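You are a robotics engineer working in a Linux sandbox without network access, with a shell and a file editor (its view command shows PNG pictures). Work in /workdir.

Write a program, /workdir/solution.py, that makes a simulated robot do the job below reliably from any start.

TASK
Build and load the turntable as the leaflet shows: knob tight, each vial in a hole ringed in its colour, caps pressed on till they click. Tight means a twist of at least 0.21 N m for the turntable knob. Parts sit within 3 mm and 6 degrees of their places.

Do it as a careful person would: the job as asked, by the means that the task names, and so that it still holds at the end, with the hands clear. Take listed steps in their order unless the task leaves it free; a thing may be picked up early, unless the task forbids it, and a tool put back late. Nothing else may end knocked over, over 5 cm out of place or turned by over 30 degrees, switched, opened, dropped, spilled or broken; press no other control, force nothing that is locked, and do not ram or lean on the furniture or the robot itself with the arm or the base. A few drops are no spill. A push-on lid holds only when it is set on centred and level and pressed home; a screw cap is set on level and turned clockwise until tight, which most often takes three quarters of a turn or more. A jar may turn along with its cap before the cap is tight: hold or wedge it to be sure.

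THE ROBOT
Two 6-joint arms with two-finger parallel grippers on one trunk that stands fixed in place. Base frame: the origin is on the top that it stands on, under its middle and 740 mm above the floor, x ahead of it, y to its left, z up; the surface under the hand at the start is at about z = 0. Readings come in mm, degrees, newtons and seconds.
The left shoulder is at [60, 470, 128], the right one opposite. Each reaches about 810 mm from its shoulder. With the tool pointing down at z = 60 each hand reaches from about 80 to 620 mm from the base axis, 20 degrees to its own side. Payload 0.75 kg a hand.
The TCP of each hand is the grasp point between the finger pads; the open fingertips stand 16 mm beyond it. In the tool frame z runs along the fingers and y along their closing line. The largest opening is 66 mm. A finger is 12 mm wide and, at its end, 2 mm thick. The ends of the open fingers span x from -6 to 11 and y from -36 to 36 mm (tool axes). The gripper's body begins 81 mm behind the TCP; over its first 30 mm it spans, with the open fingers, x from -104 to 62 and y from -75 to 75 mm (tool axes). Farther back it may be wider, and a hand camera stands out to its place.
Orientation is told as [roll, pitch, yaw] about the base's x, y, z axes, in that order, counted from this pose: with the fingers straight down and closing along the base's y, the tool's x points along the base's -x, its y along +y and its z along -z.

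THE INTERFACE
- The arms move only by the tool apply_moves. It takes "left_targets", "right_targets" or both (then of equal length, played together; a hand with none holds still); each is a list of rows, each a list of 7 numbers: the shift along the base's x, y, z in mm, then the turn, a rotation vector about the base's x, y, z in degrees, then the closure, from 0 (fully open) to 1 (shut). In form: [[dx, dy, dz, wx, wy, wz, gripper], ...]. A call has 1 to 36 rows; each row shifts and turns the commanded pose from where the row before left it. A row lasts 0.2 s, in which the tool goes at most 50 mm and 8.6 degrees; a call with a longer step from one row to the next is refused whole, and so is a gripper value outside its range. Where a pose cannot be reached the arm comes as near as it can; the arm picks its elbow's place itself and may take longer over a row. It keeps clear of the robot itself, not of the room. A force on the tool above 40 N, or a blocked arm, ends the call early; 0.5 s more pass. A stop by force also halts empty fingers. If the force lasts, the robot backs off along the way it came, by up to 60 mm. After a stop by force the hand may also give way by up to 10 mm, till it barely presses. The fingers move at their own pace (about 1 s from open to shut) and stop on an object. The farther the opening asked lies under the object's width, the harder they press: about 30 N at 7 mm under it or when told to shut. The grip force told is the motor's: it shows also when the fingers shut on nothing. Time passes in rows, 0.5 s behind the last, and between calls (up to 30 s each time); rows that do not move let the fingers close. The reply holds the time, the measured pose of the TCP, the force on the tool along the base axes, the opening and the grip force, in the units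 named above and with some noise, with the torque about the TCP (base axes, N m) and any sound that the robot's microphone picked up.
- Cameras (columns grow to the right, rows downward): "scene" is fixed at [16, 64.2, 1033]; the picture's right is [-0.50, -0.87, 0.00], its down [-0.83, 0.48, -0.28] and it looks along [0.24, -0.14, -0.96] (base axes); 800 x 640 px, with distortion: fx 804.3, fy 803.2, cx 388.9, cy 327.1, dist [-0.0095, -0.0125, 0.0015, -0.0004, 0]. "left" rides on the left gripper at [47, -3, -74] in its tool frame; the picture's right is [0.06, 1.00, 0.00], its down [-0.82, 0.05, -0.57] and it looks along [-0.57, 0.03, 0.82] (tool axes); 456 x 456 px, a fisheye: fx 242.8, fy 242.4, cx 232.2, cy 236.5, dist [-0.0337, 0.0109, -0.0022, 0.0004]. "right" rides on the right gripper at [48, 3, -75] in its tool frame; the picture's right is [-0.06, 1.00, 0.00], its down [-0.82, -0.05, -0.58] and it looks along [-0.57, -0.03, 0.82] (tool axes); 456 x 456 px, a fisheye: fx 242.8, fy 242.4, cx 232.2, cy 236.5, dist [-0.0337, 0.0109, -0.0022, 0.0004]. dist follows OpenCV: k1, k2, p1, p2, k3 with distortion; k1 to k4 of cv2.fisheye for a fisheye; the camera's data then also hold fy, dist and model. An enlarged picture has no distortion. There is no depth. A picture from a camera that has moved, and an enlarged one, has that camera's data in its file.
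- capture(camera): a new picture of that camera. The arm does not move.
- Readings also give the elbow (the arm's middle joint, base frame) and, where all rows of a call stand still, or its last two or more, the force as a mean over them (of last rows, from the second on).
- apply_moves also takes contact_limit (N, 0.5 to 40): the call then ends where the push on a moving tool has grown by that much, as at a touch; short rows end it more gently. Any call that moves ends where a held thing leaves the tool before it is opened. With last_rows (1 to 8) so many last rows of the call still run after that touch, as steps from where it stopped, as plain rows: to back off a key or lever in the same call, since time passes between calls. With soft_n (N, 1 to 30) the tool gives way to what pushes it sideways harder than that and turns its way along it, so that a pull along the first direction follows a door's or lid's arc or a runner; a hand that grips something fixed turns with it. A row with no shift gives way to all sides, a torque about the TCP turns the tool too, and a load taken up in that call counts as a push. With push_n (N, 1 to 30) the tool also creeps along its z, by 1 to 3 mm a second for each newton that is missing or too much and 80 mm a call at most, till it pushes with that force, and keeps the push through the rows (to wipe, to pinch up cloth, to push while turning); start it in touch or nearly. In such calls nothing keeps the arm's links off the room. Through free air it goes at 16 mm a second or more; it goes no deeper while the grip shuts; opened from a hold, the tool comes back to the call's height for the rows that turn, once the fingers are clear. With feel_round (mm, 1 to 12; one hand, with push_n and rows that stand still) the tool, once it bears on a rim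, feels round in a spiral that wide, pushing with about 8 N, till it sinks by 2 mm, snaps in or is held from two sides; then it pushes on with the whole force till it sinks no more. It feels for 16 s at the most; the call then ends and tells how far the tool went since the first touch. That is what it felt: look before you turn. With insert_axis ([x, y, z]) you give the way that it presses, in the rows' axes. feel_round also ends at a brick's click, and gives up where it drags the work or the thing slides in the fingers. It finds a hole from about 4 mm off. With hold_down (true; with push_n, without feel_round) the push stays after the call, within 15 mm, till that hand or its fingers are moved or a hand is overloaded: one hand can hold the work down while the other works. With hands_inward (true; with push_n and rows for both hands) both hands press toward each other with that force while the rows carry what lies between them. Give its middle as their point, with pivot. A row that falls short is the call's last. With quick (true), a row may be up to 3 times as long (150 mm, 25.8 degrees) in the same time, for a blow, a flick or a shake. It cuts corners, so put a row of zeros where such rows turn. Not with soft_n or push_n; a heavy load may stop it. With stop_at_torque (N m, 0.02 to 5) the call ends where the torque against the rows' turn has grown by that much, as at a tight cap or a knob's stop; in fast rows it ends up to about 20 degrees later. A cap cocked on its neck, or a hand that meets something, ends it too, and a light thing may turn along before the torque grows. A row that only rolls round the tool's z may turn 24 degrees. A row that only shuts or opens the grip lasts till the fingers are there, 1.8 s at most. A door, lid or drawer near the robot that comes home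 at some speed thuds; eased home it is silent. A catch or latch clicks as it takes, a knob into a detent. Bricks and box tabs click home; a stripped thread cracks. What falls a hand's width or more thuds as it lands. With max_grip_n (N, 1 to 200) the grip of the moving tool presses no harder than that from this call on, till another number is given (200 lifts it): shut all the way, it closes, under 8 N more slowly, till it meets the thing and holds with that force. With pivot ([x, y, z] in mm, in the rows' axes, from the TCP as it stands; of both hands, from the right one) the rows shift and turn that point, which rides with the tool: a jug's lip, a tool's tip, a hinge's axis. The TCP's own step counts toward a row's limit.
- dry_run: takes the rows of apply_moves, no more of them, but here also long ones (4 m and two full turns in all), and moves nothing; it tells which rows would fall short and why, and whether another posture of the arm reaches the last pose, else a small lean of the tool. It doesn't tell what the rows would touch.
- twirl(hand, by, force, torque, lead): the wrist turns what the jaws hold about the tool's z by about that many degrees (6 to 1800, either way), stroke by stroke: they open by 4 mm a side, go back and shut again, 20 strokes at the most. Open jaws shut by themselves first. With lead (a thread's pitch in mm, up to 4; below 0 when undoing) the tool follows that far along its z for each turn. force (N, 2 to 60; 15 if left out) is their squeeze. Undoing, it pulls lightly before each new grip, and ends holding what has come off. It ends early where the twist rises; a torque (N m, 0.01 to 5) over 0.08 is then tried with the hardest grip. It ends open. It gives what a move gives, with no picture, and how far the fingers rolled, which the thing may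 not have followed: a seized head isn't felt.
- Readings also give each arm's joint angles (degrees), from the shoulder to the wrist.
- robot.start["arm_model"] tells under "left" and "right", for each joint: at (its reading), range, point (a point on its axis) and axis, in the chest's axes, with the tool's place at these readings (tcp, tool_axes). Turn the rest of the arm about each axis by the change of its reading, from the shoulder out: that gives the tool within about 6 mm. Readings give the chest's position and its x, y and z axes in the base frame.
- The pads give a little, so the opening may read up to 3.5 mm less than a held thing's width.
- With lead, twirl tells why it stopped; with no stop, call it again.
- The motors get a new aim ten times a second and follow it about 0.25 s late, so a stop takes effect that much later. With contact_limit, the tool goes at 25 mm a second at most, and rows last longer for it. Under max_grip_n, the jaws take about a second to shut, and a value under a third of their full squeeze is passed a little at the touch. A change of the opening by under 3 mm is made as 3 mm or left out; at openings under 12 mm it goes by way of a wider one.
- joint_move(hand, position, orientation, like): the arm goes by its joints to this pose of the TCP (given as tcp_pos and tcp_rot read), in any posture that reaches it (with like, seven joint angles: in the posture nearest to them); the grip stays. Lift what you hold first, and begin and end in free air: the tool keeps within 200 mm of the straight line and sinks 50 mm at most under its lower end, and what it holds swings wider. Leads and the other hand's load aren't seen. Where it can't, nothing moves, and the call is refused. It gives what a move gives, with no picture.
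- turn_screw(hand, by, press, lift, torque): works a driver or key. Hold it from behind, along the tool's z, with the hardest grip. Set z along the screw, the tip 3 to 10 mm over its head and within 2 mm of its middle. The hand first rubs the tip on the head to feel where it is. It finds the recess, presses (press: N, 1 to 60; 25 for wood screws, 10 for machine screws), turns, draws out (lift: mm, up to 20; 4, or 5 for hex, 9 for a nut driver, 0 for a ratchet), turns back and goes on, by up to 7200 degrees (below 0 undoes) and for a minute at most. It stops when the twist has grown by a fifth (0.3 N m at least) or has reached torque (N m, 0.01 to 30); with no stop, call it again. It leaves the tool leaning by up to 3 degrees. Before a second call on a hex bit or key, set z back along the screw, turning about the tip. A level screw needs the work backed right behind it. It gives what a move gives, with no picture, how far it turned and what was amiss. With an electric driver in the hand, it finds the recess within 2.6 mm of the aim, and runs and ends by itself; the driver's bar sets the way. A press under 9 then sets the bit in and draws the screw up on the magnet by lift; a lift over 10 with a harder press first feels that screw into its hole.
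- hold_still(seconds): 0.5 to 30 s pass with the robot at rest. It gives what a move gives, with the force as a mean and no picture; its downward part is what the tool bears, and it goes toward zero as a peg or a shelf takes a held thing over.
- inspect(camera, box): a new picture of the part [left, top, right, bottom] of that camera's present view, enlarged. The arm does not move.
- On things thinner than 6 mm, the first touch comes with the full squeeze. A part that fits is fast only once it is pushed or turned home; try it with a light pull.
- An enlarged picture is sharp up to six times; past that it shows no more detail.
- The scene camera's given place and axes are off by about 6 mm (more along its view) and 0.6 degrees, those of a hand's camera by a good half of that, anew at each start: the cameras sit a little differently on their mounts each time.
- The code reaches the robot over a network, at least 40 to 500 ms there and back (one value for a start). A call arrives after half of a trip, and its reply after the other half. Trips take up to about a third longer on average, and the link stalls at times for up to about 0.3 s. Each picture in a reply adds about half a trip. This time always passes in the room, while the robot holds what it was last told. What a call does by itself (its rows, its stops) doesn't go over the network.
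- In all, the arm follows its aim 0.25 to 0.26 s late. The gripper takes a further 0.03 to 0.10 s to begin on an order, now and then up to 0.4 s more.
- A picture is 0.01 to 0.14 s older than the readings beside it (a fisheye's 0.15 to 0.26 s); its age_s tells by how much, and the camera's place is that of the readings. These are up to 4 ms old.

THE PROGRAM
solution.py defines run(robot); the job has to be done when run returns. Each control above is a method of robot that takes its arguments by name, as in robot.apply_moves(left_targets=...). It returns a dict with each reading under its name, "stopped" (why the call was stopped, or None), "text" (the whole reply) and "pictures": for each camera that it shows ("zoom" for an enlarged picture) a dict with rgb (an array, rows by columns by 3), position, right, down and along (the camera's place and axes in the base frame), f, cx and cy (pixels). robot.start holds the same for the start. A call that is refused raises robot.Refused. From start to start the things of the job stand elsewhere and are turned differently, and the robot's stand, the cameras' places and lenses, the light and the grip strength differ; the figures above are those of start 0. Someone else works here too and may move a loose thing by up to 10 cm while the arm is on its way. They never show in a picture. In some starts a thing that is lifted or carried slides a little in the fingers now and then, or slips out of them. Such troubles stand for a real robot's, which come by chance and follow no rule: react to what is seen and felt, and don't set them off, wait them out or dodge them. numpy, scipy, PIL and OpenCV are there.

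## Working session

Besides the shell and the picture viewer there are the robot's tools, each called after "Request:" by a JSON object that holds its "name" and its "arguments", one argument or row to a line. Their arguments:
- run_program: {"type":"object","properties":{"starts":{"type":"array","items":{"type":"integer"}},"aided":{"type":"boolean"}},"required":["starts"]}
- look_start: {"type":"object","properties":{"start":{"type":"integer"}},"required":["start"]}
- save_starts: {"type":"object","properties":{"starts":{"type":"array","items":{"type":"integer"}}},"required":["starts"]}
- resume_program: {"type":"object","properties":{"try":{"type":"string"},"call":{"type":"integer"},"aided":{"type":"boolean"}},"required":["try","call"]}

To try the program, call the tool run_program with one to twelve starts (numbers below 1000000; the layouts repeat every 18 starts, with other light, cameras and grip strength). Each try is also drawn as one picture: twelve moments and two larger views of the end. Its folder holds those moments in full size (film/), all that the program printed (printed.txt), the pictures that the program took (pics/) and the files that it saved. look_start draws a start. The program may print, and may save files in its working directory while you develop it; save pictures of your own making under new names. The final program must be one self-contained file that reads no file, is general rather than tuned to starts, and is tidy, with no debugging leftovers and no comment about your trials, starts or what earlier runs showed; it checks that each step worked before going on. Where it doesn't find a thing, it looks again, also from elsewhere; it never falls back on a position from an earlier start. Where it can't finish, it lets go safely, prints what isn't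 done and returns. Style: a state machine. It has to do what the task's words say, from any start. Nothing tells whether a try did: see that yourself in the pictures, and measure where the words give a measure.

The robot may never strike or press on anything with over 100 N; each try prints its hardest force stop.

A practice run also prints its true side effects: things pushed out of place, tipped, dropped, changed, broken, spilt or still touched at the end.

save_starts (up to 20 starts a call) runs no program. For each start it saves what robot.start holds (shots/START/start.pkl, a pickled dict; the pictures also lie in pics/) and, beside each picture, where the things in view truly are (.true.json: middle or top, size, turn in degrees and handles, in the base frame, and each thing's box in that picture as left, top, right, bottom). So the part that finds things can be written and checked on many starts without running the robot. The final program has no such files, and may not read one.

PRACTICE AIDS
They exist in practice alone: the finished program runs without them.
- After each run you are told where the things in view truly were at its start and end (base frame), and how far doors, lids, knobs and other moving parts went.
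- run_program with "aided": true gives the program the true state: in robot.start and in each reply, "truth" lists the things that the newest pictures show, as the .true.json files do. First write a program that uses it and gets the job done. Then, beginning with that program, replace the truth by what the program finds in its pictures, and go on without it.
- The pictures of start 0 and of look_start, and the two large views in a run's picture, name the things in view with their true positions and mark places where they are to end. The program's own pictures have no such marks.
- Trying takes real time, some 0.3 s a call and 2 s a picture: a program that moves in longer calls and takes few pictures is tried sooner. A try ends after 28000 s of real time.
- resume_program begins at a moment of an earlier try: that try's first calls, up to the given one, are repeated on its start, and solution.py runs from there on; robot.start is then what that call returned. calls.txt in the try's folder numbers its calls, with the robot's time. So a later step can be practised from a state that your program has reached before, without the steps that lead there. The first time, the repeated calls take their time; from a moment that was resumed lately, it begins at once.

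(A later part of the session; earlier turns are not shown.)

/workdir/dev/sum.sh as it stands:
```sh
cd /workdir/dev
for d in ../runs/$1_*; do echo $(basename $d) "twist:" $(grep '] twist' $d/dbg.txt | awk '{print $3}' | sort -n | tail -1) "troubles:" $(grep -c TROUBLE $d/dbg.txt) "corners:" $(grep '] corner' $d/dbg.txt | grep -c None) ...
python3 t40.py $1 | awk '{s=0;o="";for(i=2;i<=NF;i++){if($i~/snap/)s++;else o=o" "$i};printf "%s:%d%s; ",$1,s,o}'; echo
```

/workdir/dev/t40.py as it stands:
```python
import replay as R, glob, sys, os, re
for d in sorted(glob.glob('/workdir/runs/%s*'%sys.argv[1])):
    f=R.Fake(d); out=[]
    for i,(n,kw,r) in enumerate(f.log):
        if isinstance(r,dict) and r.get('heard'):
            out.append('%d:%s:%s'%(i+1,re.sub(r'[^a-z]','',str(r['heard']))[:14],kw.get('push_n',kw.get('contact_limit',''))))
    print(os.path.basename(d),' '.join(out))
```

```bash
cd /workdir; ls; ls runs | tail -15; sh dev/sum.sh 078 | cut -c1-220 | head -40
```

```text
bak
dev
mont.py
pics
runs
shots
solution.py
src
start0
v
075_start192
076_start191
077_start191
078_start184
078_start193
078_start194
078_start195
078_start196
078_start197
078_start198
078_start199
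078_start200
078_start201
078_start202
078_start203
078_start184 twist: 0.35 troubles: 0 corners: 0/2 3116222
078_start193 twist: 0.38 troubles: 0 corners: 0/2 3116222
078_start194 twist: 0.37 troubles: 0 corners: 0/2 3116222
078_start195 twist: 0.35 troubles: 0 corners: 0/2 3116222
078_start196 twist: 0.38 troubles: 0 corners: 0/2 3116222
078_start197 twist: 0.38 troubles: 1 corners: 0/2 3116222
078_start198 twist: 0.39 troubles: 0 corners: 0/2 3116222
078_start199 twist: 0.35 troubles: 0 corners: 0/2 3116222
078_start200 twist: 0.36 troubles: 0 corners: 0/2 3116222
078_start201 twist: 0.40 troubles: 0 corners: 0/2 3116222
078_start202 twist: 0.36 troubles: 0 corners: 0/2 3116222
078_start203 twist: 0.39 troubles: 0 corners: 0/2 3116222
078_start184:6; 078_start193:6; 078_start194:6; 078_start195:6; 078_start196:6; 078_start197:6; 078_start198:6; 078_start199:6; 078_start200:6; 078_start201:6; 078_start202:6; 078_start203:6; 
```

```bash
cd /workdir; cat dev/build.py; cat dev/tidy.py; wc -l src/*
```

```text
import glob,sys
src=''.join(open(f).read().rstrip('\n')+'\n\n\n' for f in sorted(glob.glob('/workdir/src/[a-y]_*.py')))
if len(sys.argv)>1 and sys.argv[1]=='final':
    import re
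    src=''.join(l for l in src.splitlines(True) if not l.lstrip().startswith('dbg('))
    open('/workdir/solution.py','w').write(src.rstrip('\n')+'\n')
else:
    open('/workdir/solution.py','w').write(src+''.join(open(f).read() for f in sys.argv[1:])+open('/workdir/dev/harness.py').read())
compile(open('/workdir/solution.py').read(),'solution.py','exec')
import subprocess; print(subprocess.run('python3 -m pyflakes /workdir/solution.py 2>&1 | grep -v "No module" | head',shell=True,capture_output=True,text=True).stdout,'built')
import ast,re,sys,collections
s=open(sys.argv[1]).read(); t=ast.parse(s)
print('lines',s.count('\n'),'long',[i+1 for i,l in enumerate(s.splitlines()) if len(l)>120])
print('leftover',re.findall(r'dbg|_tb|TODO|open\(|pickle|truth',s))
loads=collections.Counter()
for n in ast.walk(t):
    if isinstance(n,ast.Name) and isinstance(n.ctx,ast.Load): loads[n.id]+=1
    if isinstance(n,ast.Attribute) and isinstance(n.ctx,ast.Load): loads[n.attr]+=1
for n in ast.walk(t):
    if isinstance(n,(ast.FunctionDef,ast.ClassDef)) and not loads[n.name] and not n.name.startswith('__'): print('unused def',n.name)
    if isinstance(n,ast.Attribute) and isinstance(n.ctx,ast.Store) and not loads[n.attr]: print('unused attr',n.attr,n.lineno)
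    if isinstance(n,ast.Name) and isinstance(n.ctx,ast.Store) and not loads[n.id] and n.id!='_': print('unused name',n.id,n.lineno)
    if isinstance(n,(ast.Import,ast.ImportFrom)):
        for a in n.names:
            if not loads[a.asname or a.name]: print('unused import',a.name)
    if isinstance(n,ast.FunctionDef):
        l={m.id for m in ast.walk(n) if isinstance(m,ast.Name) and isinstance(m.ctx,ast.Load)}
        st={m.id for m in ast.walk(n) if isinstance(m,ast.Name) and isinstance(m.ctx,ast.Store)}|{a.arg for a in n.args.args}
        u=st-l-{'_','self'}
        if u: print('unused local',n.name,u)
# attributes only loaded once, in own class
for name in ('heard','squeeze','force','torque','firmness','told'):
    print(name,loads[name],end='; ')
   143 src/a_head.py
   576 src/b_vision.py
    60 src/c_chain.py
   249 src/d_arm.py
   232 src/e_world.py
   187 src/f_plan.py
   208 src/g_survey.py
   393 src/h_skills.py
   434 src/i_job.py
  2482 total
```

```bash
cd /workdir; python3 dev/build.py final; python3 dev/tidy.py solution.py; echo; sed -n 1,420p solution.py
```

```text
 built
lines 2450 long []
leftover []
unused local cap_shape {'eye'}
heard 0; squeeze 0; force 1; torque 2; firmness 1; told 2; 
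"""Build and load the turntable as the leaflet shows.

Order of work: three spacers on the pins, the hole plate (arrow over arrow), the
knob, six vials in the rings of their colour, six caps.  Lengths are in mm and
angles in radians, in the base frame, unless a name says otherwise.
"""
import itertools
import re
from copy import copy
from dataclasses import dataclass
from functools import cached_property

import cv2
import numpy as np
from scipy.spatial.transform import Rotation

DEG = np.pi / 180
EYE = np.eye(3)
UP = EYE[2]
DOWN = np.diag([-1.0, 1.0, -1.0])       # tool axes with the fingers straight down

# The parts, each in its own frame: origin under its middle, x toward its red arrow.
DISC_R = 82.0
BASE_TOP, PIN_TOP, SPINDLE_TOP = 24.0, 48.0, 69.0
PIN_CIRCLE, PIN_ANGLES = 34.0, (70 * DEG, 180 * DEG, 290 * DEG)
PLATE_SEAT, PLATE_THICK, HUB_TOP = 40.0, 4.0, 18.0
HOLE_CIRCLE, HOLE_R, RING_R = 62.0, 11.05, 16.1
CAP_SEAT, GROOVE, RACK_TOP = 60.7, 9.5, 16.0
LEAFLET_SLOPE, LEAFLET_HALF, LEAFLET_TOP = 60 * DEG, 213.0, 265.0
VIALS = ('blue', 'green', 'orange')
RADIUS = dict(spacer=7.0, knob=15.5, cap=10.0, plate=15.5, **dict.fromkeys(VIALS, 10.25))
HEIGHT = dict(spacer=16.0, knob=16.0, cap=12.7, plate=HUB_TOP, **dict.fromkeys(VIALS, 45.0))

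UPRIGHT, LYING, INVERTED = range(3)     # how a part rests, in quarter turns

# A colour is told by a weighted sum of red, green and blue; hues are in degrees.
TINT = dict(blue=(-.7, -.3, 1), green=(-.6, 1, -.4), orange=(1, 0, -1), spacer=(.6, .4, -1),
            knob=(-1, .5, .5), red=(1, -.5, -.5), light=(.33, .34, .33), dark=(-.33, -.34, -.33),
            plain=(0, 0, 0))
HUES = dict(red=(-20, 13), orange=(13, 34), spacer=(34, 62), green=(100, 160), knob=(160, 197),
            blue=(197, 240))

TIP = 16.0                              # the fingertips stand this far beyond the TCP
FULL_GAP = 66.0


# ---------------------------------------------------------------- geometry

def rot(vector):
    return cv2.Rodrigues(np.asarray(vector, float))[0]


def rot_vector(matrix):
    return Rotation.from_matrix(matrix).as_rotvec()


def rot_z(angle):
    return rot(UP * angle)


def nearest_rotation(matrix):
    u, _, vt = np.linalg.svd(matrix)
    return u @ vt


def wrap(angle):
    return (angle + np.pi) % (2 * np.pi) - np.pi


def norm(vector):
    return np.linalg.norm(vector, axis=-1)


def polar(radius, angle, z=0.0):
    return np.stack(np.broadcast_arrays(radius * np.cos(angle), radius * np.sin(angle), z), -1)


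def around(count):
    return np.arange(count) * 2 * np.pi / count


def flat(vector, z=0.0):
    return np.array([vector[0], vector[1], z], float)


def swing(source, target):
    """The smallest rotation that turns one unit vector onto another."""
    axis = np.cross(source, target)
    return rot(axis / (norm(axis) + 1e-12) * np.arctan2(norm(axis), source @ target))


class Pose:
    """A place p and axes R.  `a @ b` chains poses, `a(points)` maps points."""

    def __init__(self, p=(0, 0, 0), R=EYE):
        self.p, self.R = np.array(p, float), np.array(R, float)

    def __matmul__(self, other):
        return Pose(self(other.p), self.R @ other.R)

    def __call__(self, points):
        return np.asarray(points, float) @ self.R.T + self.p

    @property
    def inv(self):
        return Pose(-self.p @ self.R, self.R.T)

    @property
    def yaw(self):
        return np.arctan2(self.R[1, 0] - self.R[0, 1], self.R[0, 0] + self.R[1, 1])

    @property
    def tilt(self):
        return np.arccos(np.clip(self.R[2, 2], -1, 1))

    def shifted(self, shift):
        return Pose(self.p + shift, self.R)

    def raised(self, height):
        return self.shifted(UP * height)

    def levelled(self, z):
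        return Pose(flat(self.p, z), rot_z(self.yaw))


def middle_height(kind, posture):
    return RADIUS[kind] if posture == LYING else HEIGHT[kind] / 2


def resting(kind, posture):
    """A part's pose over the spot under its middle; on its side, its top points along x."""
    axes = rot([0, posture * np.pi / 2, 0])
    return Pose(UP * middle_height(kind, posture) - axes[:, 2] * HEIGHT[kind] / 2, axes)


def pin_place(index):
    return polar(PIN_CIRCLE, PIN_ANGLES[index], BASE_TOP)


def hole_place(index):
    return polar(HOLE_CIRCLE, index * np.pi / 4, PLATE_THICK)


# ---------------------------------------------------------------- pictures

# Corners of one finger in the tool frame, y counted outward from its pad.
FINGER = np.array([[7.9, 0, 16], [7.9, 1.5, 16], [-2.4, 0, 16], [-2.4, 1.5, 16], [21, 0, -36], [21, 19, -36],
                   [-13, 0, -55], [-13, 22, -55], [29, 0, -45], [29, 22, -45], [29, 0, -66], [29, 24, -66]])


class View:
    """A picture, white-balanced, with the pose of its camera."""

    def __init__(self, picture):
        self.camera = self.told = Pose(picture['position'], nearest_rotation(
            np.array([picture['right'], picture['down'], picture['along']], float).T))
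        self.focal = np.array([picture['f'], picture.get('fy', picture['f'])], float)
        self.middle = np.array([picture['cx'], picture['cy']], float)
        self.model, self.dist = picture.get('model'), picture.get('dist')
        image = cv2.GaussianBlur(np.asarray(picture['rgb'], np.float32), (0, 0), .7)
        self.size = np.array(image.shape[1::-1])
        self.clear = np.ones(image.shape[:2], np.uint8)
        self.clear[[0, 1, -2, -1]] = self.clear[:, [0, 1, -2, -1]] = 0
        if self.model == 'fisheye':
            pixels = np.dstack(np.meshgrid(*map(np.arange, self.size)))
            self.clear[norm((pixels - self.middle) / self.focal) > 1.02] = 0
        sample = image[::3, ::3].reshape(-1, 3)
        sample = sample[sample.mean(1) > .5 * np.percentile(sample.mean(1), 90)] + 1
        gain = np.ones(3, np.float32)
        for spread in (.45, .25, .15):
            colour = sample * gain
            grey = sample[np.ptp(colour, axis=1) < spread * colour.max(1)]
            if len(grey) > 200:
                gain = 1 / np.median(grey / grey.mean(1, keepdims=True), axis=0)
        self.gain, self.image, self.level = gain, image * gain, np.median(sample)

    @cached_property
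    def edginess(self):
        return cv2.GaussianBlur(np.float32(steepness(self.image, 1.2).clip(0, .04)), (0, 0), 1)

    def copy(self):
        twin = copy(self)
        twin.clear = self.clear.copy()
        return twin

    def balance(self, gain):
        self.gain, self.image = gain, self.image * (gain / self.gain)

    def pixel(self, points):
        x = self.camera.inv(points)
        if self.model == 'fisheye':
            radius = norm(x[..., :2]) + 1e-9
            angle = np.arctan2(radius, x[..., 2])
            plane = x[..., :2] * (angle * np.polyval([*self.dist[::-1], 1], angle ** 2) / radius)[..., None]
        else:
            plane = x[..., :2] / np.maximum(x[..., 2:], 1e-3)
            if self.model == 'radial':
                square = (plane ** 2).sum(-1, keepdims=True).clip(0, 1)
                plane = plane * (1 + square * (self.dist[0] + square * self.dist[1]))
        return np.clip(plane * self.focal + self.middle, -9000, 9000)

    def ray(self, pixel):
        plane = (np.asarray(pixel, float) - self.middle) / self.focal
        if self.model == 'fisheye':
            angle = radius = norm(plane) + 1e-9
            for _ in range(5):
                angle = radius / np.polyval([*self.dist[::-1], 1], angle ** 2)
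            plane = plane * (np.tan(angle) / radius)[..., None]
        x = np.concatenate([plane, np.ones_like(plane[..., :1])], -1)
        return x / norm(x)[..., None] @ self.camera.R.T

    def ground(self, pixel, z):
        """Where the sight line through a pixel meets the level z."""
        ray = self.ray(pixel)
        return self.camera.p + ray * ((z - self.camera.p[2]) / np.minimum(ray[..., 2], -1e-3))[..., None]

    def scale(self, point):
        """Pixels per mm at a point."""
        step = np.cross(point - self.camera.p, self.camera.R[:, 1])
        return norm(self.pixel(point + step / norm(step)) - self.pixel(point))

    def sample(self, pixels, image=None):
        image = self.image if image is None else image
        grid = np.asarray(pixels, np.float32)
        values = cv2.remap(image, grid.reshape(-1, grid.shape[-2], 2), None, cv2.INTER_LINEAR)
        return values.reshape(grid.shape[:-1] + image.shape[2:])

    def shows(self, points):
        return self.sample(self.pixel(np.atleast_2d(points)), self.clear) > 0

    def silhouette(self, points):
        """Mask of the convex body that the points span."""
        points = np.asarray(points, float)
        if self.model == 'fisheye' and len(points) < 20:
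            share = np.linspace(0, 1, 6)[:, None, None, None]
            points = (points[:, None] * share + points[None] * (1 - share)).reshape(-1, 3)
        points = points[self.camera.inv(points)[:, 2] > 3]
        mask = np.zeros_like(self.clear)
        if len(points) > 2:
            cv2.fillConvexPoly(mask, cv2.convexHull(np.int32(self.pixel(points) * 8)), 1, shift=3)
        return mask

    def hide(self, points, margin=2):
        kernel = np.ones((2 * margin + 1,) * 2, np.uint8)
        self.clear[cv2.dilate(self.silhouette(points), kernel) > 0] = 0

    def hide_fingers(self, tool, gap):
        for side in (-1, 1):
            corners = tool((FINGER + [0, gap / 2, 0]) * [1, side, 1])
            self.hide(corners[:8])
            self.hide(corners[4:])
        self.hide(tool([[x, y, z] for x in (-100, 0) for y in (-75, 75) for z in (-72, -80)]))

    def chart(self, middle, half, step, z):
        """The picture laid out on the level z (rows along x): colours, mask, points."""
        span = np.arange(-half, half + step / 2, step)
        points = flat(middle, z) + np.stack(np.broadcast_arrays(span[:, None], span[None], 0.0), -1)
        pixels = self.pixel(points)
        return self.sample(pixels), self.sample(pixels, self.clear) > 0, points


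def hue_and_saturation(colours):
    colours = np.asarray(colours, np.float32)
    hue = cv2.cvtColor(colours.reshape(-1, 1, 3), cv2.COLOR_RGB2HSV)[:, 0, 0].reshape(colours.shape[:-1])
    return (hue + 60) % 360 - 60, np.ptp(colours, axis=-1) / (colours.max(-1) + 25)


def has_colour(colours, name, least=.22):
    hue, saturation = hue_and_saturation(colours)
    return (hue >= HUES[name][0]) & (hue < HUES[name][1]) & (saturation > least)


# ---------------------------------------------------------------- shapes
# A shape maps the camera's place (in the part's frame) to rows of edge samples:
# point, tangent, direction in which the tint falls off, tint.

def edges(points, tangents, outward, tint):
    return np.hstack(np.broadcast_arrays(points, tangents, outward, np.array(TINT[tint], float)))


def circle(radius, z, tint, angles, middle=(0, 0, 0)):
    return edges(polar(radius, angles, z) + flat(middle), polar(1, angles + np.pi / 2), polar(1, angles), tint)


def facing(eye, width, count):
    """Angles of an arc that faces the eye."""
    return np.arctan2(eye[1], eye[0]) + np.linspace(-width, width, count)


def flanks(radius, low, high, tint, eye, count=10):
    """The two straight edges of a cylinder's outline."""
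    if norm(eye[:2]) < 1.3 * radius:
        return np.zeros((0, 12))
    angles = np.repeat(facing(eye, np.arccos(radius / norm(eye[:2])), 2), count)
    heights = np.tile(np.linspace(low, high, count), 2)
    return edges(polar(radius, angles, heights), UP, polar(1, angles), tint)


def outline(profile, tint, eye, count):
    """The curved edges of the outline of a convex turned body; profile: (radius, z), from the top down."""
    corners = np.array([(0, profile[0][1]), *profile, (0, profile[-1][1])], float)
    normals = np.diff(corners, axis=0)[:, ::-1] * [-1, 1]
    normals /= norm(normals)[:, None]
    sight = np.c_[polar(1, around(count)) @ eye, np.full(count, eye[2])]
    shown = ((sight[:, None] - corners[1:]) * normals).sum(2) > 0
    index, face = np.nonzero(shown[:, :-1] != shown[:, 1:])
    angles, (radius, z), (out, up) = around(count)[index], corners[face + 1].T, (normals[face] + normals[face + 1]).T
    return edges(polar(radius, angles, z), polar(1, angles + np.pi / 2), polar(out, angles, up), tint)


def end_circle(radius, z, tint, eye, count):
    """A circle on the top of a part, or under its foot (z = 0), if the eye sees that end."""
    shown = (eye[2] - z if z else -eye[2]) > .15 * norm(eye)
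    return circle(radius, z, tint, around(count))[:count * shown]


def arrow(start, end, half_width):
    corners = np.array([[start[0], -half_width, start[1]], [end, 0, start[1]], [start[0], half_width, start[1]]])
    rows = []
    for a, b in zip(corners, np.roll(corners, -1, 0)):
        along = (b - a) / norm(b - a)
        rows.append(edges(a + np.linspace(.25, .75, 6)[:, None] * (b - a), along, np.cross(along, UP), 'red'))
    return np.vstack(rows)


def base_rim(eye):
    return outline([(80.2, BASE_TOP), (81.75, BASE_TOP - 1.6), (81.75, BASE_TOP - 6.4)], 'dark', eye, 128)


def base_shape(eye):
    rim = base_rim(eye)
    rim[:, :2] *= np.tile([1.0028, .9995, .9984, .9995], 32)[:, None]       # the rim has 32 corners
    return np.vstack([rim, arrow((72.0, BASE_TOP), 80.3, 6.0)])


def plate_shape(colours, mounted=False):
    """The arrow, the rings and the blank holes; over the dark base, only the near edge of a hole shows well."""
    def shape(eye):
        rows = [arrow((34.0, PLATE_THICK), 42.0, 6.0)]
        for index, colour in enumerate(colours):
            middle = hole_place(index)
            angles = facing(eye - middle, 1.3, 14) if mounted and not colour else around(32)
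            rows.append(circle(RING_R if colour else HOLE_R, PLATE_THICK, colour or 'dark', angles, middle))
        return np.vstack(rows)
    return shape


def spacer_shape(eye):
    return np.vstack([outline([(7, 16), (7, 0)], 'spacer', eye, 48), flanks(7, 2, 14, 'spacer', eye, 8),
                      end_circle(3.5, 16, 'dark', eye, 24), end_circle(3.5, 0, 'dark', eye, 24)])


def knob_shape(eye):
    return np.vstack([outline([(15.3, 16), (15.75, 15.2), (15.75, 5)], 'knob', eye, 40),
                      end_circle(4.3, 16, 'dark', eye, 40), end_circle(9, 0, 'plain', eye, 40)])


def cap_shape(eye):
    return circle(4.55, HEIGHT['cap'], 'red', around(40))


def vial_shape(colour):
    def shape(eye):
        low, high = around(48)[polar(1, around(48)) @ eye > 10.25], facing(eye, 1.2, 16)
        return np.vstack([edges(polar(10.25, low, 13.5), polar(1, low + np.pi / 2), -UP, colour),
                          edges(polar(7.7, high, 36), polar(1, high + np.pi / 2), polar(-.6, high, 1), colour),
                          flanks(10.3, 15, 30, colour, eye)])
    return shape


def corner_shape(side):
    """A lower corner of the leaflet; side: 1 for the left one, -1 for the right."""
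    run, slope = np.linspace(8, 170, 28)[:, None], np.array([np.cos(LEAFLET_SLOPE), 0, np.sin(LEAFLET_SLOPE)])
    rows = np.vstack([edges(run * [0, -side, 0], EYE[1], -slope, 'light'),
                      edges(run * slope, slope, side * EYE[1], 'light')])
    return lambda eye: rows


SHAPES = dict(spacer=spacer_shape, knob=knob_shape, cap=cap_shape, **{c: vial_shape(c) for c in VIALS})


def whole_shape(kind, eye):
    """All the edges of a small part, also the faint ones, from any side."""
    if kind == 'cap':
        ends = ((4.55, 12.7, 'red'), (9.3, 12.7, 'plain'), (10.15, 0, 'plain'), (8.9, 0, 'plain'))
        arc = facing(eye, 1.0, 16 * (norm(eye[:2]) > abs(eye[2])))
        groove = [edges(polar(10.15, arc, GROOVE + .3 * side), polar(1, arc + np.pi / 2), -side * UP, 'light')
                  for side in (-1, 1)]
        return np.vstack([outline([(9.3, 12.7), (10.15, 12), (10.15, 0)], 'plain', eye, 32), *groove,
                          flanks(10.15, 2, 10, 'plain', eye, 6)] + [end_circle(*end, eye, 28) for end in ends])
    if kind == 'knob':
        boss, side_on = outline([(9, 4), (9, 0)], 'knob', eye, 40), int(norm(eye[:2]) > 3 * abs(eye[2]))
        return np.vstack([outline([(15.2, 16), (16.1, 15), (16.1, 5.1), (15.2, 4.1)], 'knob', eye, 40),
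                          flanks(16.1, 6, 14, 'knob', eye, 6), end_circle(4.3, 16, 'dark', eye, 40),
                          end_circle(9, 0, 'plain', eye, 40)]
                         + [boss[boss[:, 2] < 1], flanks(9, .7, 2.5, 'knob', eye, 5)] * side_on)
    glass = [flanks(10, 3, 11, 'plain', eye, 6), flanks(7.3, 38, 44, 'plain', eye, 6)]
    return np.vstack([SHAPES[kind](eye)] + glass * (kind in VIALS))


def resting_shape(kind, posture):
    pose = resting(kind, posture)

    def shape(eye):
        points, tangents, outward, tints = np.hsplit(whole_shape(kind, pose.inv(eye)), 4)
        return np.hstack([pose(points), tangents @ pose.R.T, outward @ pose.R.T, tints])
    return shape


def body(kind, pose, low=0.0, high=None, radius=None):
    """Points on the two rims of a part, or of a slice of it."""
    heights = np.array([[low], [HEIGHT[kind] if high is None else high]])
    return pose(polar(radius or RADIUS[kind], around(16), heights).reshape(-1, 3))


# ---------------------------------------------------------------- fitting

@dataclass
class Fit:
    pose: Pose
```

```bash
cd /workdir; sed -n 420,900p solution.py
```

```text
    pose: Pose
    share: float        # of the edge samples in view, the share that found its edge
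    count: int          # edge samples in view
    firmness: np.ndarray = None     # inverse covariance of the pose's shifts and turns


def find_edges(view, rows, pose, reach):
    """For each edge sample: the pixel of the best edge near it, its normal, seen?, found?"""
    points = pose(rows[:, :3])
    pixels = view.pixel(points)
    along = view.pixel(points + .05 * rows[:, 3:6] @ pose.R.T) - pixels
    outward = view.pixel(points + .05 * rows[:, 6:9] @ pose.R.T) - pixels
    along /= norm(along)[:, None] + 1e-12
    normals = along[:, ::-1] * [1, -1]
    normals *= np.where((normals * outward).sum(1) < 0, -1, 1)[:, None]
    steps = np.arange(-np.ceil(reach) - 1.5, np.ceil(reach) + 1.6, .5)
    line = pixels[:, None] + steps[:, None] * normals[:, None]
    colours = sum(view.sample(line + k * along[:, None]) for k in (-1, 0, 1)) / 3
    clear = view.sample(line, view.clear) > 0
    change = colours[:, :-4] - colours[:, 4:]
    tinted = np.where(rows[:, 9:].any(1)[:, None], 4 * (change * rows[:, None, 9:]).sum(2), np.inf)
    fall = np.minimum(.58 * norm(change), tinted) * (clear[:, :-4] & clear[:, 4:])
    steps = steps[2:-2]
    best = (fall * np.exp(-.4 * (steps / reach) ** 2))[:, 1:-1].argmax(1) + 1
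    index = np.arange(len(rows))
    before, peak, after = (fall[index, best + k] for k in (-1, 0, 1))
    offset = steps[best] + .5 * np.clip(.5 * (before - after) / np.minimum(before - 2 * peak + after, -1e-6), -1, 1)
    seen = clear[:, clear.shape[1] // 2]
    brightness = colours[index, best + 2].max(1)
    found = seen & (peak > .045 * brightness + 2.5) & (peak >= .98 * np.maximum(before, after))
    return pixels + offset[:, None] * normals, normals, seen, found


def fit_shape(view, shape, guess, spread, reach, axes=EYE):
    """Fit a shape to the edges in a view.

    spread: how far the pose may lie from the guess (3 shifts, 3 turns in degrees, along
    `axes`).  reach: how far (mm) from the guess the first search for edges goes.
    """
    weight = 1 / (np.array(spread, float) * [1, 1, 1, DEG, DEG, DEG]) ** 2
    scale = view.scale(guess.p)
    finest = max(1.5, .5 * scale)
    reaches = [finest] * 2
    while reaches[0] < reach * scale:
        reaches.insert(0, reaches[0] * 1.5)
    pose = guess
    for reach in reaches:
        rows = shape(pose.inv(view.camera.p))
        targets, normals, seen, found = find_edges(view, rows, pose, reach)
        if found.sum() < 6:
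            return Fit(pose, 0.0, int(seen.sum()))
        for width in (.6, .4, .3):
            points = pose(rows[found, :3])
            pixels = view.pixel(points)
            miss = ((targets[found] - pixels) * normals[found]).sum(1)
            slope = np.stack([((view.pixel(points + .01 * axis) - pixels) * normals[found]).sum(1) / .01
                              for axis in EYE], 1)
            jacobian = np.hstack([slope @ axes, np.cross(points - pose.p, slope) @ axes])
            trust = 1 / (1 + (miss / (width * reach)) ** 2) ** 2 / (.4 * reach) ** 2
            drift = np.r_[(pose.p - guess.p) @ axes, rot_vector(pose.R @ guess.R.T) @ axes]
            step = np.linalg.solve(jacobian.T * trust @ jacobian + np.diag(weight),
                                   jacobian.T @ (trust * miss) - weight * drift)
            pose = Pose(pose.p + axes @ step[:3], rot(axes @ step[3:]) @ pose.R)
    share = (np.abs(miss) < .6 * finest).sum() / max(seen.sum(), 1)
    return Fit(pose, share, int(seen.sum()), jacobian.T * trust @ jacobian)


# ---------------------------------------------------------------- finding the two discs

def disc_peaks(values, mask, step, inner, outer, count=3):
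    """Chart cells where the mean of the values in one ring most exceeds that in another."""
    span = np.arange(-int(outer[1] / step), int(outer[1] / step) + 1) * step
    distance = np.hypot(span[:, None], span[None])
    mask = mask.astype(np.float32)
    means, shares = [], []
    for low, high in (inner, outer):
        kernel = ((distance >= low) & (distance < high)).astype(np.float32)
        total, share = (cv2.filter2D(a, -1, kernel / kernel.sum(), borderType=cv2.BORDER_CONSTANT)
                        for a in (values.astype(np.float32) * mask, mask))
        means.append(total / (share + 1e-3))
        shares.append(share)
    score = (means[0] - means[1]) * (shares[0] > .6) * (shares[1] > .45)
    for _ in range(count):
        cell = np.unravel_index(score.argmax(), score.shape)
        if score[cell] <= 0:
            return
        yield cell
        cv2.circle(score, (int(cell[1]), int(cell[0])), int(25 / step), 0, -1)


def arrow_angle(view, pose, radius, z):
    """Direction of the red arrow on a disc, in the disc's frame; None if none shows."""
    angles = around(360)
    points = pose(polar(radius + np.array([[-1.5], [0], [1.5]]), angles, z))
    red = (has_colour(view.sample(view.pixel(points)), 'red', .3) & view.shows(points)).sum(0)
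    near = sum(np.roll(red, k) for k in range(-5, 6))
    if near.max() < 6:
        return None
    peak = angles[near.argmax()]
    offsets = wrap(angles - peak)
    return peak + np.average(offsets, weights=red * (np.abs(offsets) < 12 * DEG))


def search_base(view, middle, half, slack):
    """The base anywhere within `half` of a point; slack: the camera's doubt in degrees."""
    colours, mask, points = view.chart(middle, half + 100, 3.0, BASE_TOP)
    dark = -np.log(colours.max(2) + 20)
    for cell in disc_peaks(dark, mask, 3.0, (50, 78), (88, 104)):
        spread = [20, 20, 3 * slack, slack, slack, .01]
        fit = fit_shape(view, base_rim, Pose(flat(points[cell])), spread, 14)
        angle = arrow_angle(view, fit.pose, 75, BASE_TOP) if fit.share > .7 and fit.count > 65 else None
        if angle is not None:
            fit = fit_shape(view, base_shape, fit.pose @ Pose(R=rot_z(angle)), [20, 20, 20, 9, 9, 5], 1.5)
            if fit.share > .7:
                return fit
    return None


def ring_colours(view, pose):
    """The colour of the ring round each of the eight holes (None for none), or None if unsure."""
    names = []
    for index in range(8):
        points = pose(hole_place(index) + polar(14, around(24)))
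        colours = view.sample(view.pixel(points))[view.shows(points)]
        if len(colours) < 8:
            return None
        votes = {name: has_colour(colours, name, .16).mean() for name in VIALS}
        best = max(votes, key=votes.get)
        names.append(best if votes[best] > .4 else None)
    return names


def search_plate(view, middle, half, slack, z=0.0, colours=None):
    """The plate anywhere within `half` of a point: (fit, ring colours) or None."""
    chart, mask, points = view.chart(middle, half + 100, 2.0, z + PLATE_THICK)
    tinted = sum(has_colour(chart, name) for name in VIALS)
    rings = np.array([hole_place(index) + polar(14, around(10)) for index in range(8)]).reshape(-1, 3)
    turns = np.array([rings @ rot_z(angle).T for angle in around(72)[:9]])
    shifts = np.array(list(itertools.product(np.arange(-9, 10, 3.0), np.arange(-9, 10, 3.0), [0])))
    vivid = cv2.GaussianBlur(np.float32(sum(has_colour(view.image, name) for name in VIALS)), (0, 0), 1)
    spread = [20, 20, 3 * slack, slack, slack, 10]
    for cell in disc_peaks(tinted, mask, 2.0, (46, 78), (84, 100)):
        places = flat(points[cell], z) + shifts
        score = view.sample(view.pixel(places[:, None, None] + turns), vivid).mean(2)
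        place, turn = np.unravel_index(score.argmax(), score.shape)
        pose = Pose(places[place], rot_z(turn * 5 * DEG))
        for reach in (9, 5, 2.5)[slack < 9:]:
            names = ring_colours(view, pose)
            if names and sum(map(bool, names)) > 3:
                pose = fit_shape(view, lambda eye: plate_shape(names)(eye)[18:], pose, spread, reach).pose
        angle = arrow_angle(view, pose, 37, PLATE_THICK)
        if angle is None:
            continue
        pose = pose @ Pose(R=rot_z(round(angle / (np.pi / 4)) * np.pi / 4))
        names = colours or ring_colours(view, pose)
        if names and sorted(filter(None, names)) == sorted(VIALS * 2):
            fit = fit_shape(view, plate_shape(names), pose, [20, 20, 20, 9, 9, 5], 2.5)
            if fit.share > .6 and fit.count > 130:
                return fit, names
    return None


# ---------------------------------------------------------------- finding everything else

def search_leaflet(view, base):
    """The middle of the leaflet's lower edge, x pointing behind it: the nearest long straight edge.

    A stretch where no edge shows counts against a place, unless it is out of view or behind a dark arm.
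    """
    depth, width = np.arange(96, 350, 2.0), np.arange(-480, 481, 5.0)
    grid = np.stack(np.broadcast_arrays(depth[:, None], width[None], 0.0), -1)
    brightness, found = view.image.mean(2), []
    lit = cv2.erode(view.clear & (brightness > .55 * view.level), np.ones((3, 3)))
    for angle in np.radians(np.arange(-20, 20.1, .5)):
        frame = Pose(flat(base), rot_z(angle))
        pixels = view.pixel(frame(grid))
        grey, clear = np.log(view.sample(pixels, brightness) + 10), view.sample(pixels, lit)
        seen = clear[2:] * clear[:-2]
        step = cv2.blur((grey[2:] - grey[:-2]) * seen, (3, 1))
        votes = [np.float32(seen * np.where(sign * step > .035, 1, -.5)) for sign in (1, -1)]
        support = np.max([cv2.blur(v, (85, 1), borderType=cv2.BORDER_CONSTANT) for v in votes], 0) * (abs(width) < 280)
        found.append((np.sort(support.max(1))[-4:].sum(), frame, support))
    _, frame, support = max(found, key=lambda entry: entry[0])
    rows = np.flatnonzero(support.max(1) > max(.2, .6 * support.max()))
    if not len(rows):
        return None
    row = rows[0] + support[rows[0]:rows[0] + 3].max(1).argmax()
    return frame @ Pose([depth[row + 1], width[support[row] > support[row].max() - .01].mean(), 0])


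def fit_corner(view, leaflet, side):
    """The leaflet's pose as one of its corners tells it, or None where that is not near the guess."""
    half = Pose([0, side * LEAFLET_HALF, 0])
    fit = leaflet and fit_shape(view, corner_shape(side), leaflet @ half, [15, 20, .5, .01, 1.5, 2], 20)
    return fit.pose.levelled(0) @ half.inv if fit and fit.share > .8 and fit.count > 30 else None


# The coloured piece of each small part: colour, from z, to z, radius.
MARKS = dict(spacer=('spacer', 0, 16, 7), knob=('knob', 3, 16, 15.5), cap=('red', 12.7, 12.7, 4.55),
             **{colour: (colour, 12, 29, 10.25) for colour in VIALS})


def blobs(mask):
    """The convex masks of the patches in a mask, with their middles."""
    for contour in cv2.findContours(mask, cv2.RETR_EXTERNAL, cv2.CHAIN_APPROX_SIMPLE)[0]:
        hull = cv2.convexHull(contour)
        moments = cv2.moments(hull)
        if moments['m00'] >= 8:
            middle = np.array([moments['m10'], moments['m01']]) / moments['m00']
            yield cv2.fillConvexPoly(np.zeros_like(mask), hull, 1), middle


def colour_mask(view, colour):
    return np.uint8(has_colour(view.image, colour, .26)) & view.clear


def steepness(image, blur):
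    """The relative change of a picture's colour per pixel."""
    return norm(norm(np.stack(np.gradient(np.log(cv2.GaussianBlur(image, (0, 0), blur) + 20), axis=(0, 1)), -1)))


def grey_mask(view, size):
    """Where sharp edges of things that are neither coloured nor dark lie close together, wider than `size` pixels."""
    slope = steepness(view.image, .8)
    other = (hue_and_saturation(view.image)[1] > .3) | (view.image.max(2) < .4 * view.level) | (view.clear == 0)
    sharp = np.uint8(slope > max(.055, 4 * np.median(slope))) & ~cv2.dilate(np.uint8(other), np.ones((7, 7)))
    brush = cv2.getStructuringElement(cv2.MORPH_ELLIPSE, (size, size))
    return cv2.morphologyEx(cv2.morphologyEx(sharp, cv2.MORPH_CLOSE, brush), cv2.MORPH_OPEN, brush)


def search_parts(view, kind):
    """Parts of one kind that stand upright on the bare table: (pose, likeness)."""
    colour, low, high, radius = MARKS[kind]
    for patch, middle in blobs(colour_mask(view, colour)):
        pose = Pose(flat(view.ground(middle, (low + high) / 2)))
        if view.scale(pose.p) < .6 or view.ray(middle)[2] > -.25:
            continue
        model = view.silhouette(body(kind, pose, low, high, radius))
        overlap = (patch & model).sum() / max((patch | model).sum(), 1)
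        if overlap < .4 or patch.sum() > 1.35 * model.sum() or (model & view.clear).sum() < .97 * model.sum():
            continue
        fit = fit_shape(view, SHAPES[kind], pose, [5, 5, .1, .01, .01, .01], 3)
        whole = view.silhouette(body(kind, fit.pose))
        border = cv2.dilate(whole, np.ones((13, 13))) - cv2.dilate(whole, np.ones((7, 7)))
        colours = view.image[(border & view.clear) > 0]
        bare = (hue_and_saturation(colours)[1] < .16) & (colours.max(1) > .5 * view.level)
        if fit.share > .35 and len(bare) and bare.mean() > .55:
            yield fit.pose, (overlap + fit.share) / 2 * bare.mean()


def search_hints(view, kind):
    """The pixels of patches that may be a part of one kind, however it lies."""
    colour, low, high, radius = MARKS[kind]
    sizes = [(colour_mask(view, colour), radius * max(2 * radius, high - low) * 2)]
    for mask, area in sizes + [(grey_mask(view, size), 330) for size in (13, 9) if kind == 'cap']:
        for patch, middle in blobs(mask):
            scale = view.scale(view.ground(middle, 10))
            if scale > .7 and view.ray(middle)[2] < -.45 and .3 < patch.sum() / scale ** 2 / area < 2.6:
                yield middle


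def fit_resting(view, kind, posture, spot):
    """Fit a part that rests some millimetres from a spot."""
    shape, spread = resting_shape(kind, posture), [5, 5, .8, .01, .01, 15 if posture == LYING else .01]
    shifts = np.array(list(itertools.product(range(-9, 10), range(-9, 10), [0])))
    points = spot(shape(spot.inv(view.camera.p))[:, :3])
    shift = shifts[view.sample(view.pixel(points + shifts[:, None]), view.edginess).mean(1).argmax()]
    return max(fit_shape(view, shape, spot, spread, 4), fit_shape(view, shape, spot.shifted(shift), spread, 1.2),
               key=lambda fit: fit.share)


def recognise(view, kind, point, level):
    """How the part that shows at a point rests on a level: (fit of the spot under it, posture)."""
    ways = [(UPRIGHT, 0)] + [(INVERTED, 0)] * (kind != 'spacer')
    ways += [(LYING, yaw) for yaw in around(20)[:10 if kind == 'spacer' else 20]]
    fits = []
    for posture, yaw in ways:
        spot = flat(view.ground(view.pixel(point), level + middle_height(kind, posture)), level)
        fits.append((fit_resting(view, kind, posture, Pose(spot, rot_z(yaw))), posture))
    return max(fits, key=lambda entry: entry[0].share * min(1, entry[0].count / 40))


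def band_shows(view, colour, place):
    """Whether a vial's coloured band shows over a hole, on the side that faces the camera."""
    points = place(polar(9, facing(place.inv(view.camera.p), .6, 7), np.array([[23], [27], [31]])))
    return has_colour(view.sample(view.pixel(points)), colour, .16).mean() > .5


def search_wood(view):
    """Points under the vial rack, or under anything else that is large and wooden: in its outline at foot and top."""
    inside = 1
    for z in (0.0, RACK_TOP):
        colours, mask, points = view.chart(view.camera.p, 240, 4.0, z)
        wood = cv2.morphologyEx(np.uint8(has_colour(colours, 'spacer') & mask), cv2.MORPH_CLOSE, np.ones((3, 3)))
        contours = [cv2.convexHull(c) for c in cv2.findContours(wood, cv2.RETR_EXTERNAL, cv2.CHAIN_APPROX_SIMPLE)[0]
                    if cv2.contourArea(c) > 130]
        inside &= cv2.drawContours(np.zeros_like(wood), contours, -1, 1, -1)
    return points[cv2.erode(inside, np.ones((3, 3))) > 0]


# ---------------------------------------------------------------- the arms' geometry

JOINTS = [0, 1, 3, 4, 5, 6]             # the readings that belong to real joints


def turn_between(axis, source, target):
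    """The angle about an axis that takes one vector round to another."""
    return np.arctan2(axis @ np.cross(source, target), source @ target - (axis @ source) * (axis @ target))


class Chain:
    """The nominal kinematics of one arm, which has a spherical wrist."""

    def __init__(self, start, side):
        model = start['arm_model'][side]
        chest = Pose(start['chest position'], nearest_rotation(np.transpose(start['chest axes'])))
        self.at = np.radians(model['at'])[JOINTS]
        self.low, self.high = np.radians(model['range'])[JOINTS].T
        self.points = chest(model['point'])[JOINTS]
        axes = np.array(model['axis'])[JOINTS] @ chest.R.T
        self.axes = axes / norm(axes)[:, None]
        self.home = chest @ Pose(model['tcp'], nearest_rotation(np.transpose(model['tool_axes'])))
        self.shoulder = self.points[1]
        self.clockwise = np.sign(self.axes[5] @ self.home.R[:, 2])      # the last joint's sense, seen from behind

    def links(self, q):
        """The tool's pose, and each joint's axis and a point on it."""
        moved, axes, points = Pose(), [], []
        for axis, point, angle in zip(self.axes, self.points, q - self.at):
            axes.append(moved.R @ axis)
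            points.append(moved(point))
            turn = rot(axis * angle)
            moved = moved @ Pose(point - turn @ point, turn)
        return moved @ self.home, np.array(axes), np.array(points)

    def pose(self, q):
        return self.links(q)[0]

    def jacobian(self, q, point):
        _, axes, points = self.links(q)
        return np.hstack([np.cross(axes, point - points), axes]).T

    def joints(self, pose):
        """The joint angles for a tool pose, elbow up; they may lie outside the joints' ranges."""
        axes, moved = self.axes, pose @ self.home.inv
        upper, fore = self.points[2] - self.shoulder, self.points[4] - self.points[2]
        wrist = moved(self.points[4]) - self.shoulder
        change = np.zeros(6)
        change[0] = turn_between(axes[0], upper + fore, wrist)
        bend = (wrist @ wrist - upper @ upper - fore @ fore) / (2 * norm(upper) * norm(fore))
        change[2] = np.arccos(np.clip(bend, -1, 1)) - turn_between(axes[2], upper, fore)
        turned, elbow = rot(axes[0] * change[0]), rot(axes[2] * change[2])
        change[1] = turn_between(axes[1], upper + elbow @ fore, turned.T @ wrist)
        rest = (turned @ rot(axes[1] * change[1]) @ elbow).T @ moved.R
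        roll = rest @ axes[5]
        change[4] = np.arccos(np.clip(axes[3] @ roll, -1, 1)) - turn_between(axes[4], axes[3], axes[5])
        pitched = rot(axes[4] * change[4])
        change[3] = turn_between(axes[3], pitched @ axes[5], roll)
        change[5] = turn_between(axes[5], axes[4], (rot(axes[3] * change[3]) @ pitched).T @ rest @ axes[4])
        return wrap(self.at + change)


# ---------------------------------------------------------------- moving and looking

# How far each joint's aim lies beyond its reading once it has moved backward or forward;
# for the shoulder this changes with the arm's outreach (per mm).
LAG = np.radians([[-.08, .26, -.85, -.15, -.17, -.15], [.08, .30, -.1, .2, .17, .17]])
SHOULDER_LAG = np.radians([-.0043, -.0014])
STRAIGHT_ARM = 596.0                    # longest distance asked for from shoulder to wrist
OUT_OF_REACH = 'out of reach'


class Arm:
    """One arm.  Poses are true ones: the joint readings corrected by the calibration."""

    def __init__(self, robot, side):
        self.robot, self.side = robot, side
        self.chain = Chain(robot.start, side)
        self.offsets = np.zeros(6)
        self.lag = LAG.mean(0)
        self.closure, self.clicked = 0.0, False
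        self.read(robot.start)
        self.told_mount = self.mount = self.tool.inv @ View(robot.start['pictures'][side]).told

    def read(self, reply):
        def value(name):
            return np.array(reply[f'{self.side}_{name}'], float)
        axes = Rotation.from_euler('xyz', value('tcp_rot'), degrees=True).as_matrix() @ DOWN
        self.reading = Pose(value('tcp_pos'), axes)
        self.q = self.chain.joints(self.reading)
        self.here = dict(position=value('tcp_pos').tolist(), orientation=value('tcp_rot').tolist(),
                         like=value('joint angles').tolist())
        self.force, self.torque, self.gap = value('contact_force'), value('wrist_torque'), float(value('finger_gap'))
        self.stopped = reply['stopped'] or OUT_OF_REACH * (OUT_OF_REACH in reply['text'])
        self.clicked |= bool(re.search('click|snap', str(reply.get('heard', ''))))

    @property
    def tool(self):
        return self.pose(self.q)

    def pose(self, q):
        return self.chain.pose(q + self.offsets)

    def joints(self, tool):
        return self.chain.joints(tool) - self.offsets

    def cramp(self, tool):
        """How badly the arm is folded up, or the hand near its shoulder; 0 for not at all."""
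        lean, outreach = tool.R[:2, 2], (tool.p - self.chain.shoulder)[:2]
        inward = max(0, -lean @ outreach / norm(outreach))      # such a lean takes the hand's body off the shoulder
        lack = 135 + 90 * max(0, norm(lean) - 1.4 * inward) - norm(outreach)
        return (max(0, self.joints(tool)[2] / DEG - 149) / 4) ** 2 + (max(0, lack) / 10) ** 2

    def reaches(self, tool, margin=3 * DEG):
        wrist = (tool @ self.chain.home.inv)(self.chain.points[4])
        if norm(wrist - self.chain.shoulder) > STRAIGHT_ARM:
            return False
        q = self.joints(tool)
        return bool((q > self.chain.low + margin).all() and (q < self.chain.high - margin).all() and q[4] > 12 * DEG)

    def heading(self, point):
        """The direction from the shoulder to a point."""
        return np.arctan2(*(point - self.chain.shoulder)[1::-1])

    def view(self, picture):
        camera = self.tool @ self.mount
        view = View(picture)
        view.camera = Pose(camera.p, camera.R @ (self.reading @ self.told_mount).R.T @ view.told.R)
        view.hide_fingers(self.tool, self.gap)
        return view

    def look(self):
        return self.view(self.robot.capture(camera=self.side)['pictures'][self.side])

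    def zoom(self, wide, point, size):
        """An enlarged view of `size` mm round a point; `wide` is a full view from this pose."""
        half = np.clip(size / 2 * wide.scale(point), 38, 150)
        middle = np.clip(wide.pixel(point), half, wide.size - half)
        box = [int(v) for v in np.r_[middle - half, middle + half]]
        view = self.view(self.robot.inspect(camera=self.side, box=box)['pictures']['zoom'])
        view.balance(wide.gain)
        return view

    def lags(self, q):
        lags = LAG.copy()
        lags[:, 1] += SHOULDER_LAG * norm((self.chain.pose(q)([0, 0, -150]) - self.chain.shoulder)[:2])
        return lags

    def rows(self, path, stride):
        """Rows that lead through the joint angles of a path in spite of friction, and the lag after them."""
        q, lag, rows = self.q, self.lag, []
        for target in path:
            start = q + lag
            lag = np.where(np.abs(target - q) > .02 * DEG, np.choose(target > q, self.lags(target)), lag)
            q, count = target, 1
            while True:
                poses = [self.chain.pose(a) for a in np.linspace(start, q + lag, count + 1)]
                steps = np.array([np.r_[b.p - a.p, rot_vector(b.R @ a.R.T) / DEG] for a, b in zip(poses, poses[1:])])
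                excess = max(norm(steps[:, :3]).max() / stride, norm(steps[:, 3:]).max() / 8.4)
                if excess <= 1 and norm(q + lag - start) < 30 * DEG * count:
                    break
                count = max(count + 1, int(count * excess))
            rows += [[*map(float, step), self.closure] for step in steps]
        return rows, lag

    def play(self, rows, **options):
        """Play rows: the number of those that were begun."""
        for first in range(0, len(rows), 36):
            self.read(self.robot.apply_moves(**{self.side + '_targets': rows[first:first + 36]}, **options))
            if self.stopped:
                row = re.search(r'row (\d+)', self.stopped)
                return first + (int(row[1]) if row else 1)
        return len(rows)

    def rest(self, count):
        return [[0.0] * 6 + [self.closure]] * count

    def follow(self, path, stride=45.0, rest=3, **options):
        """Move through a list of joint angles.  False if the move was stopped."""
        aim = self.chain.pose(self.q + self.lag)
        rows, self.lag = self.rows(path, stride)
```

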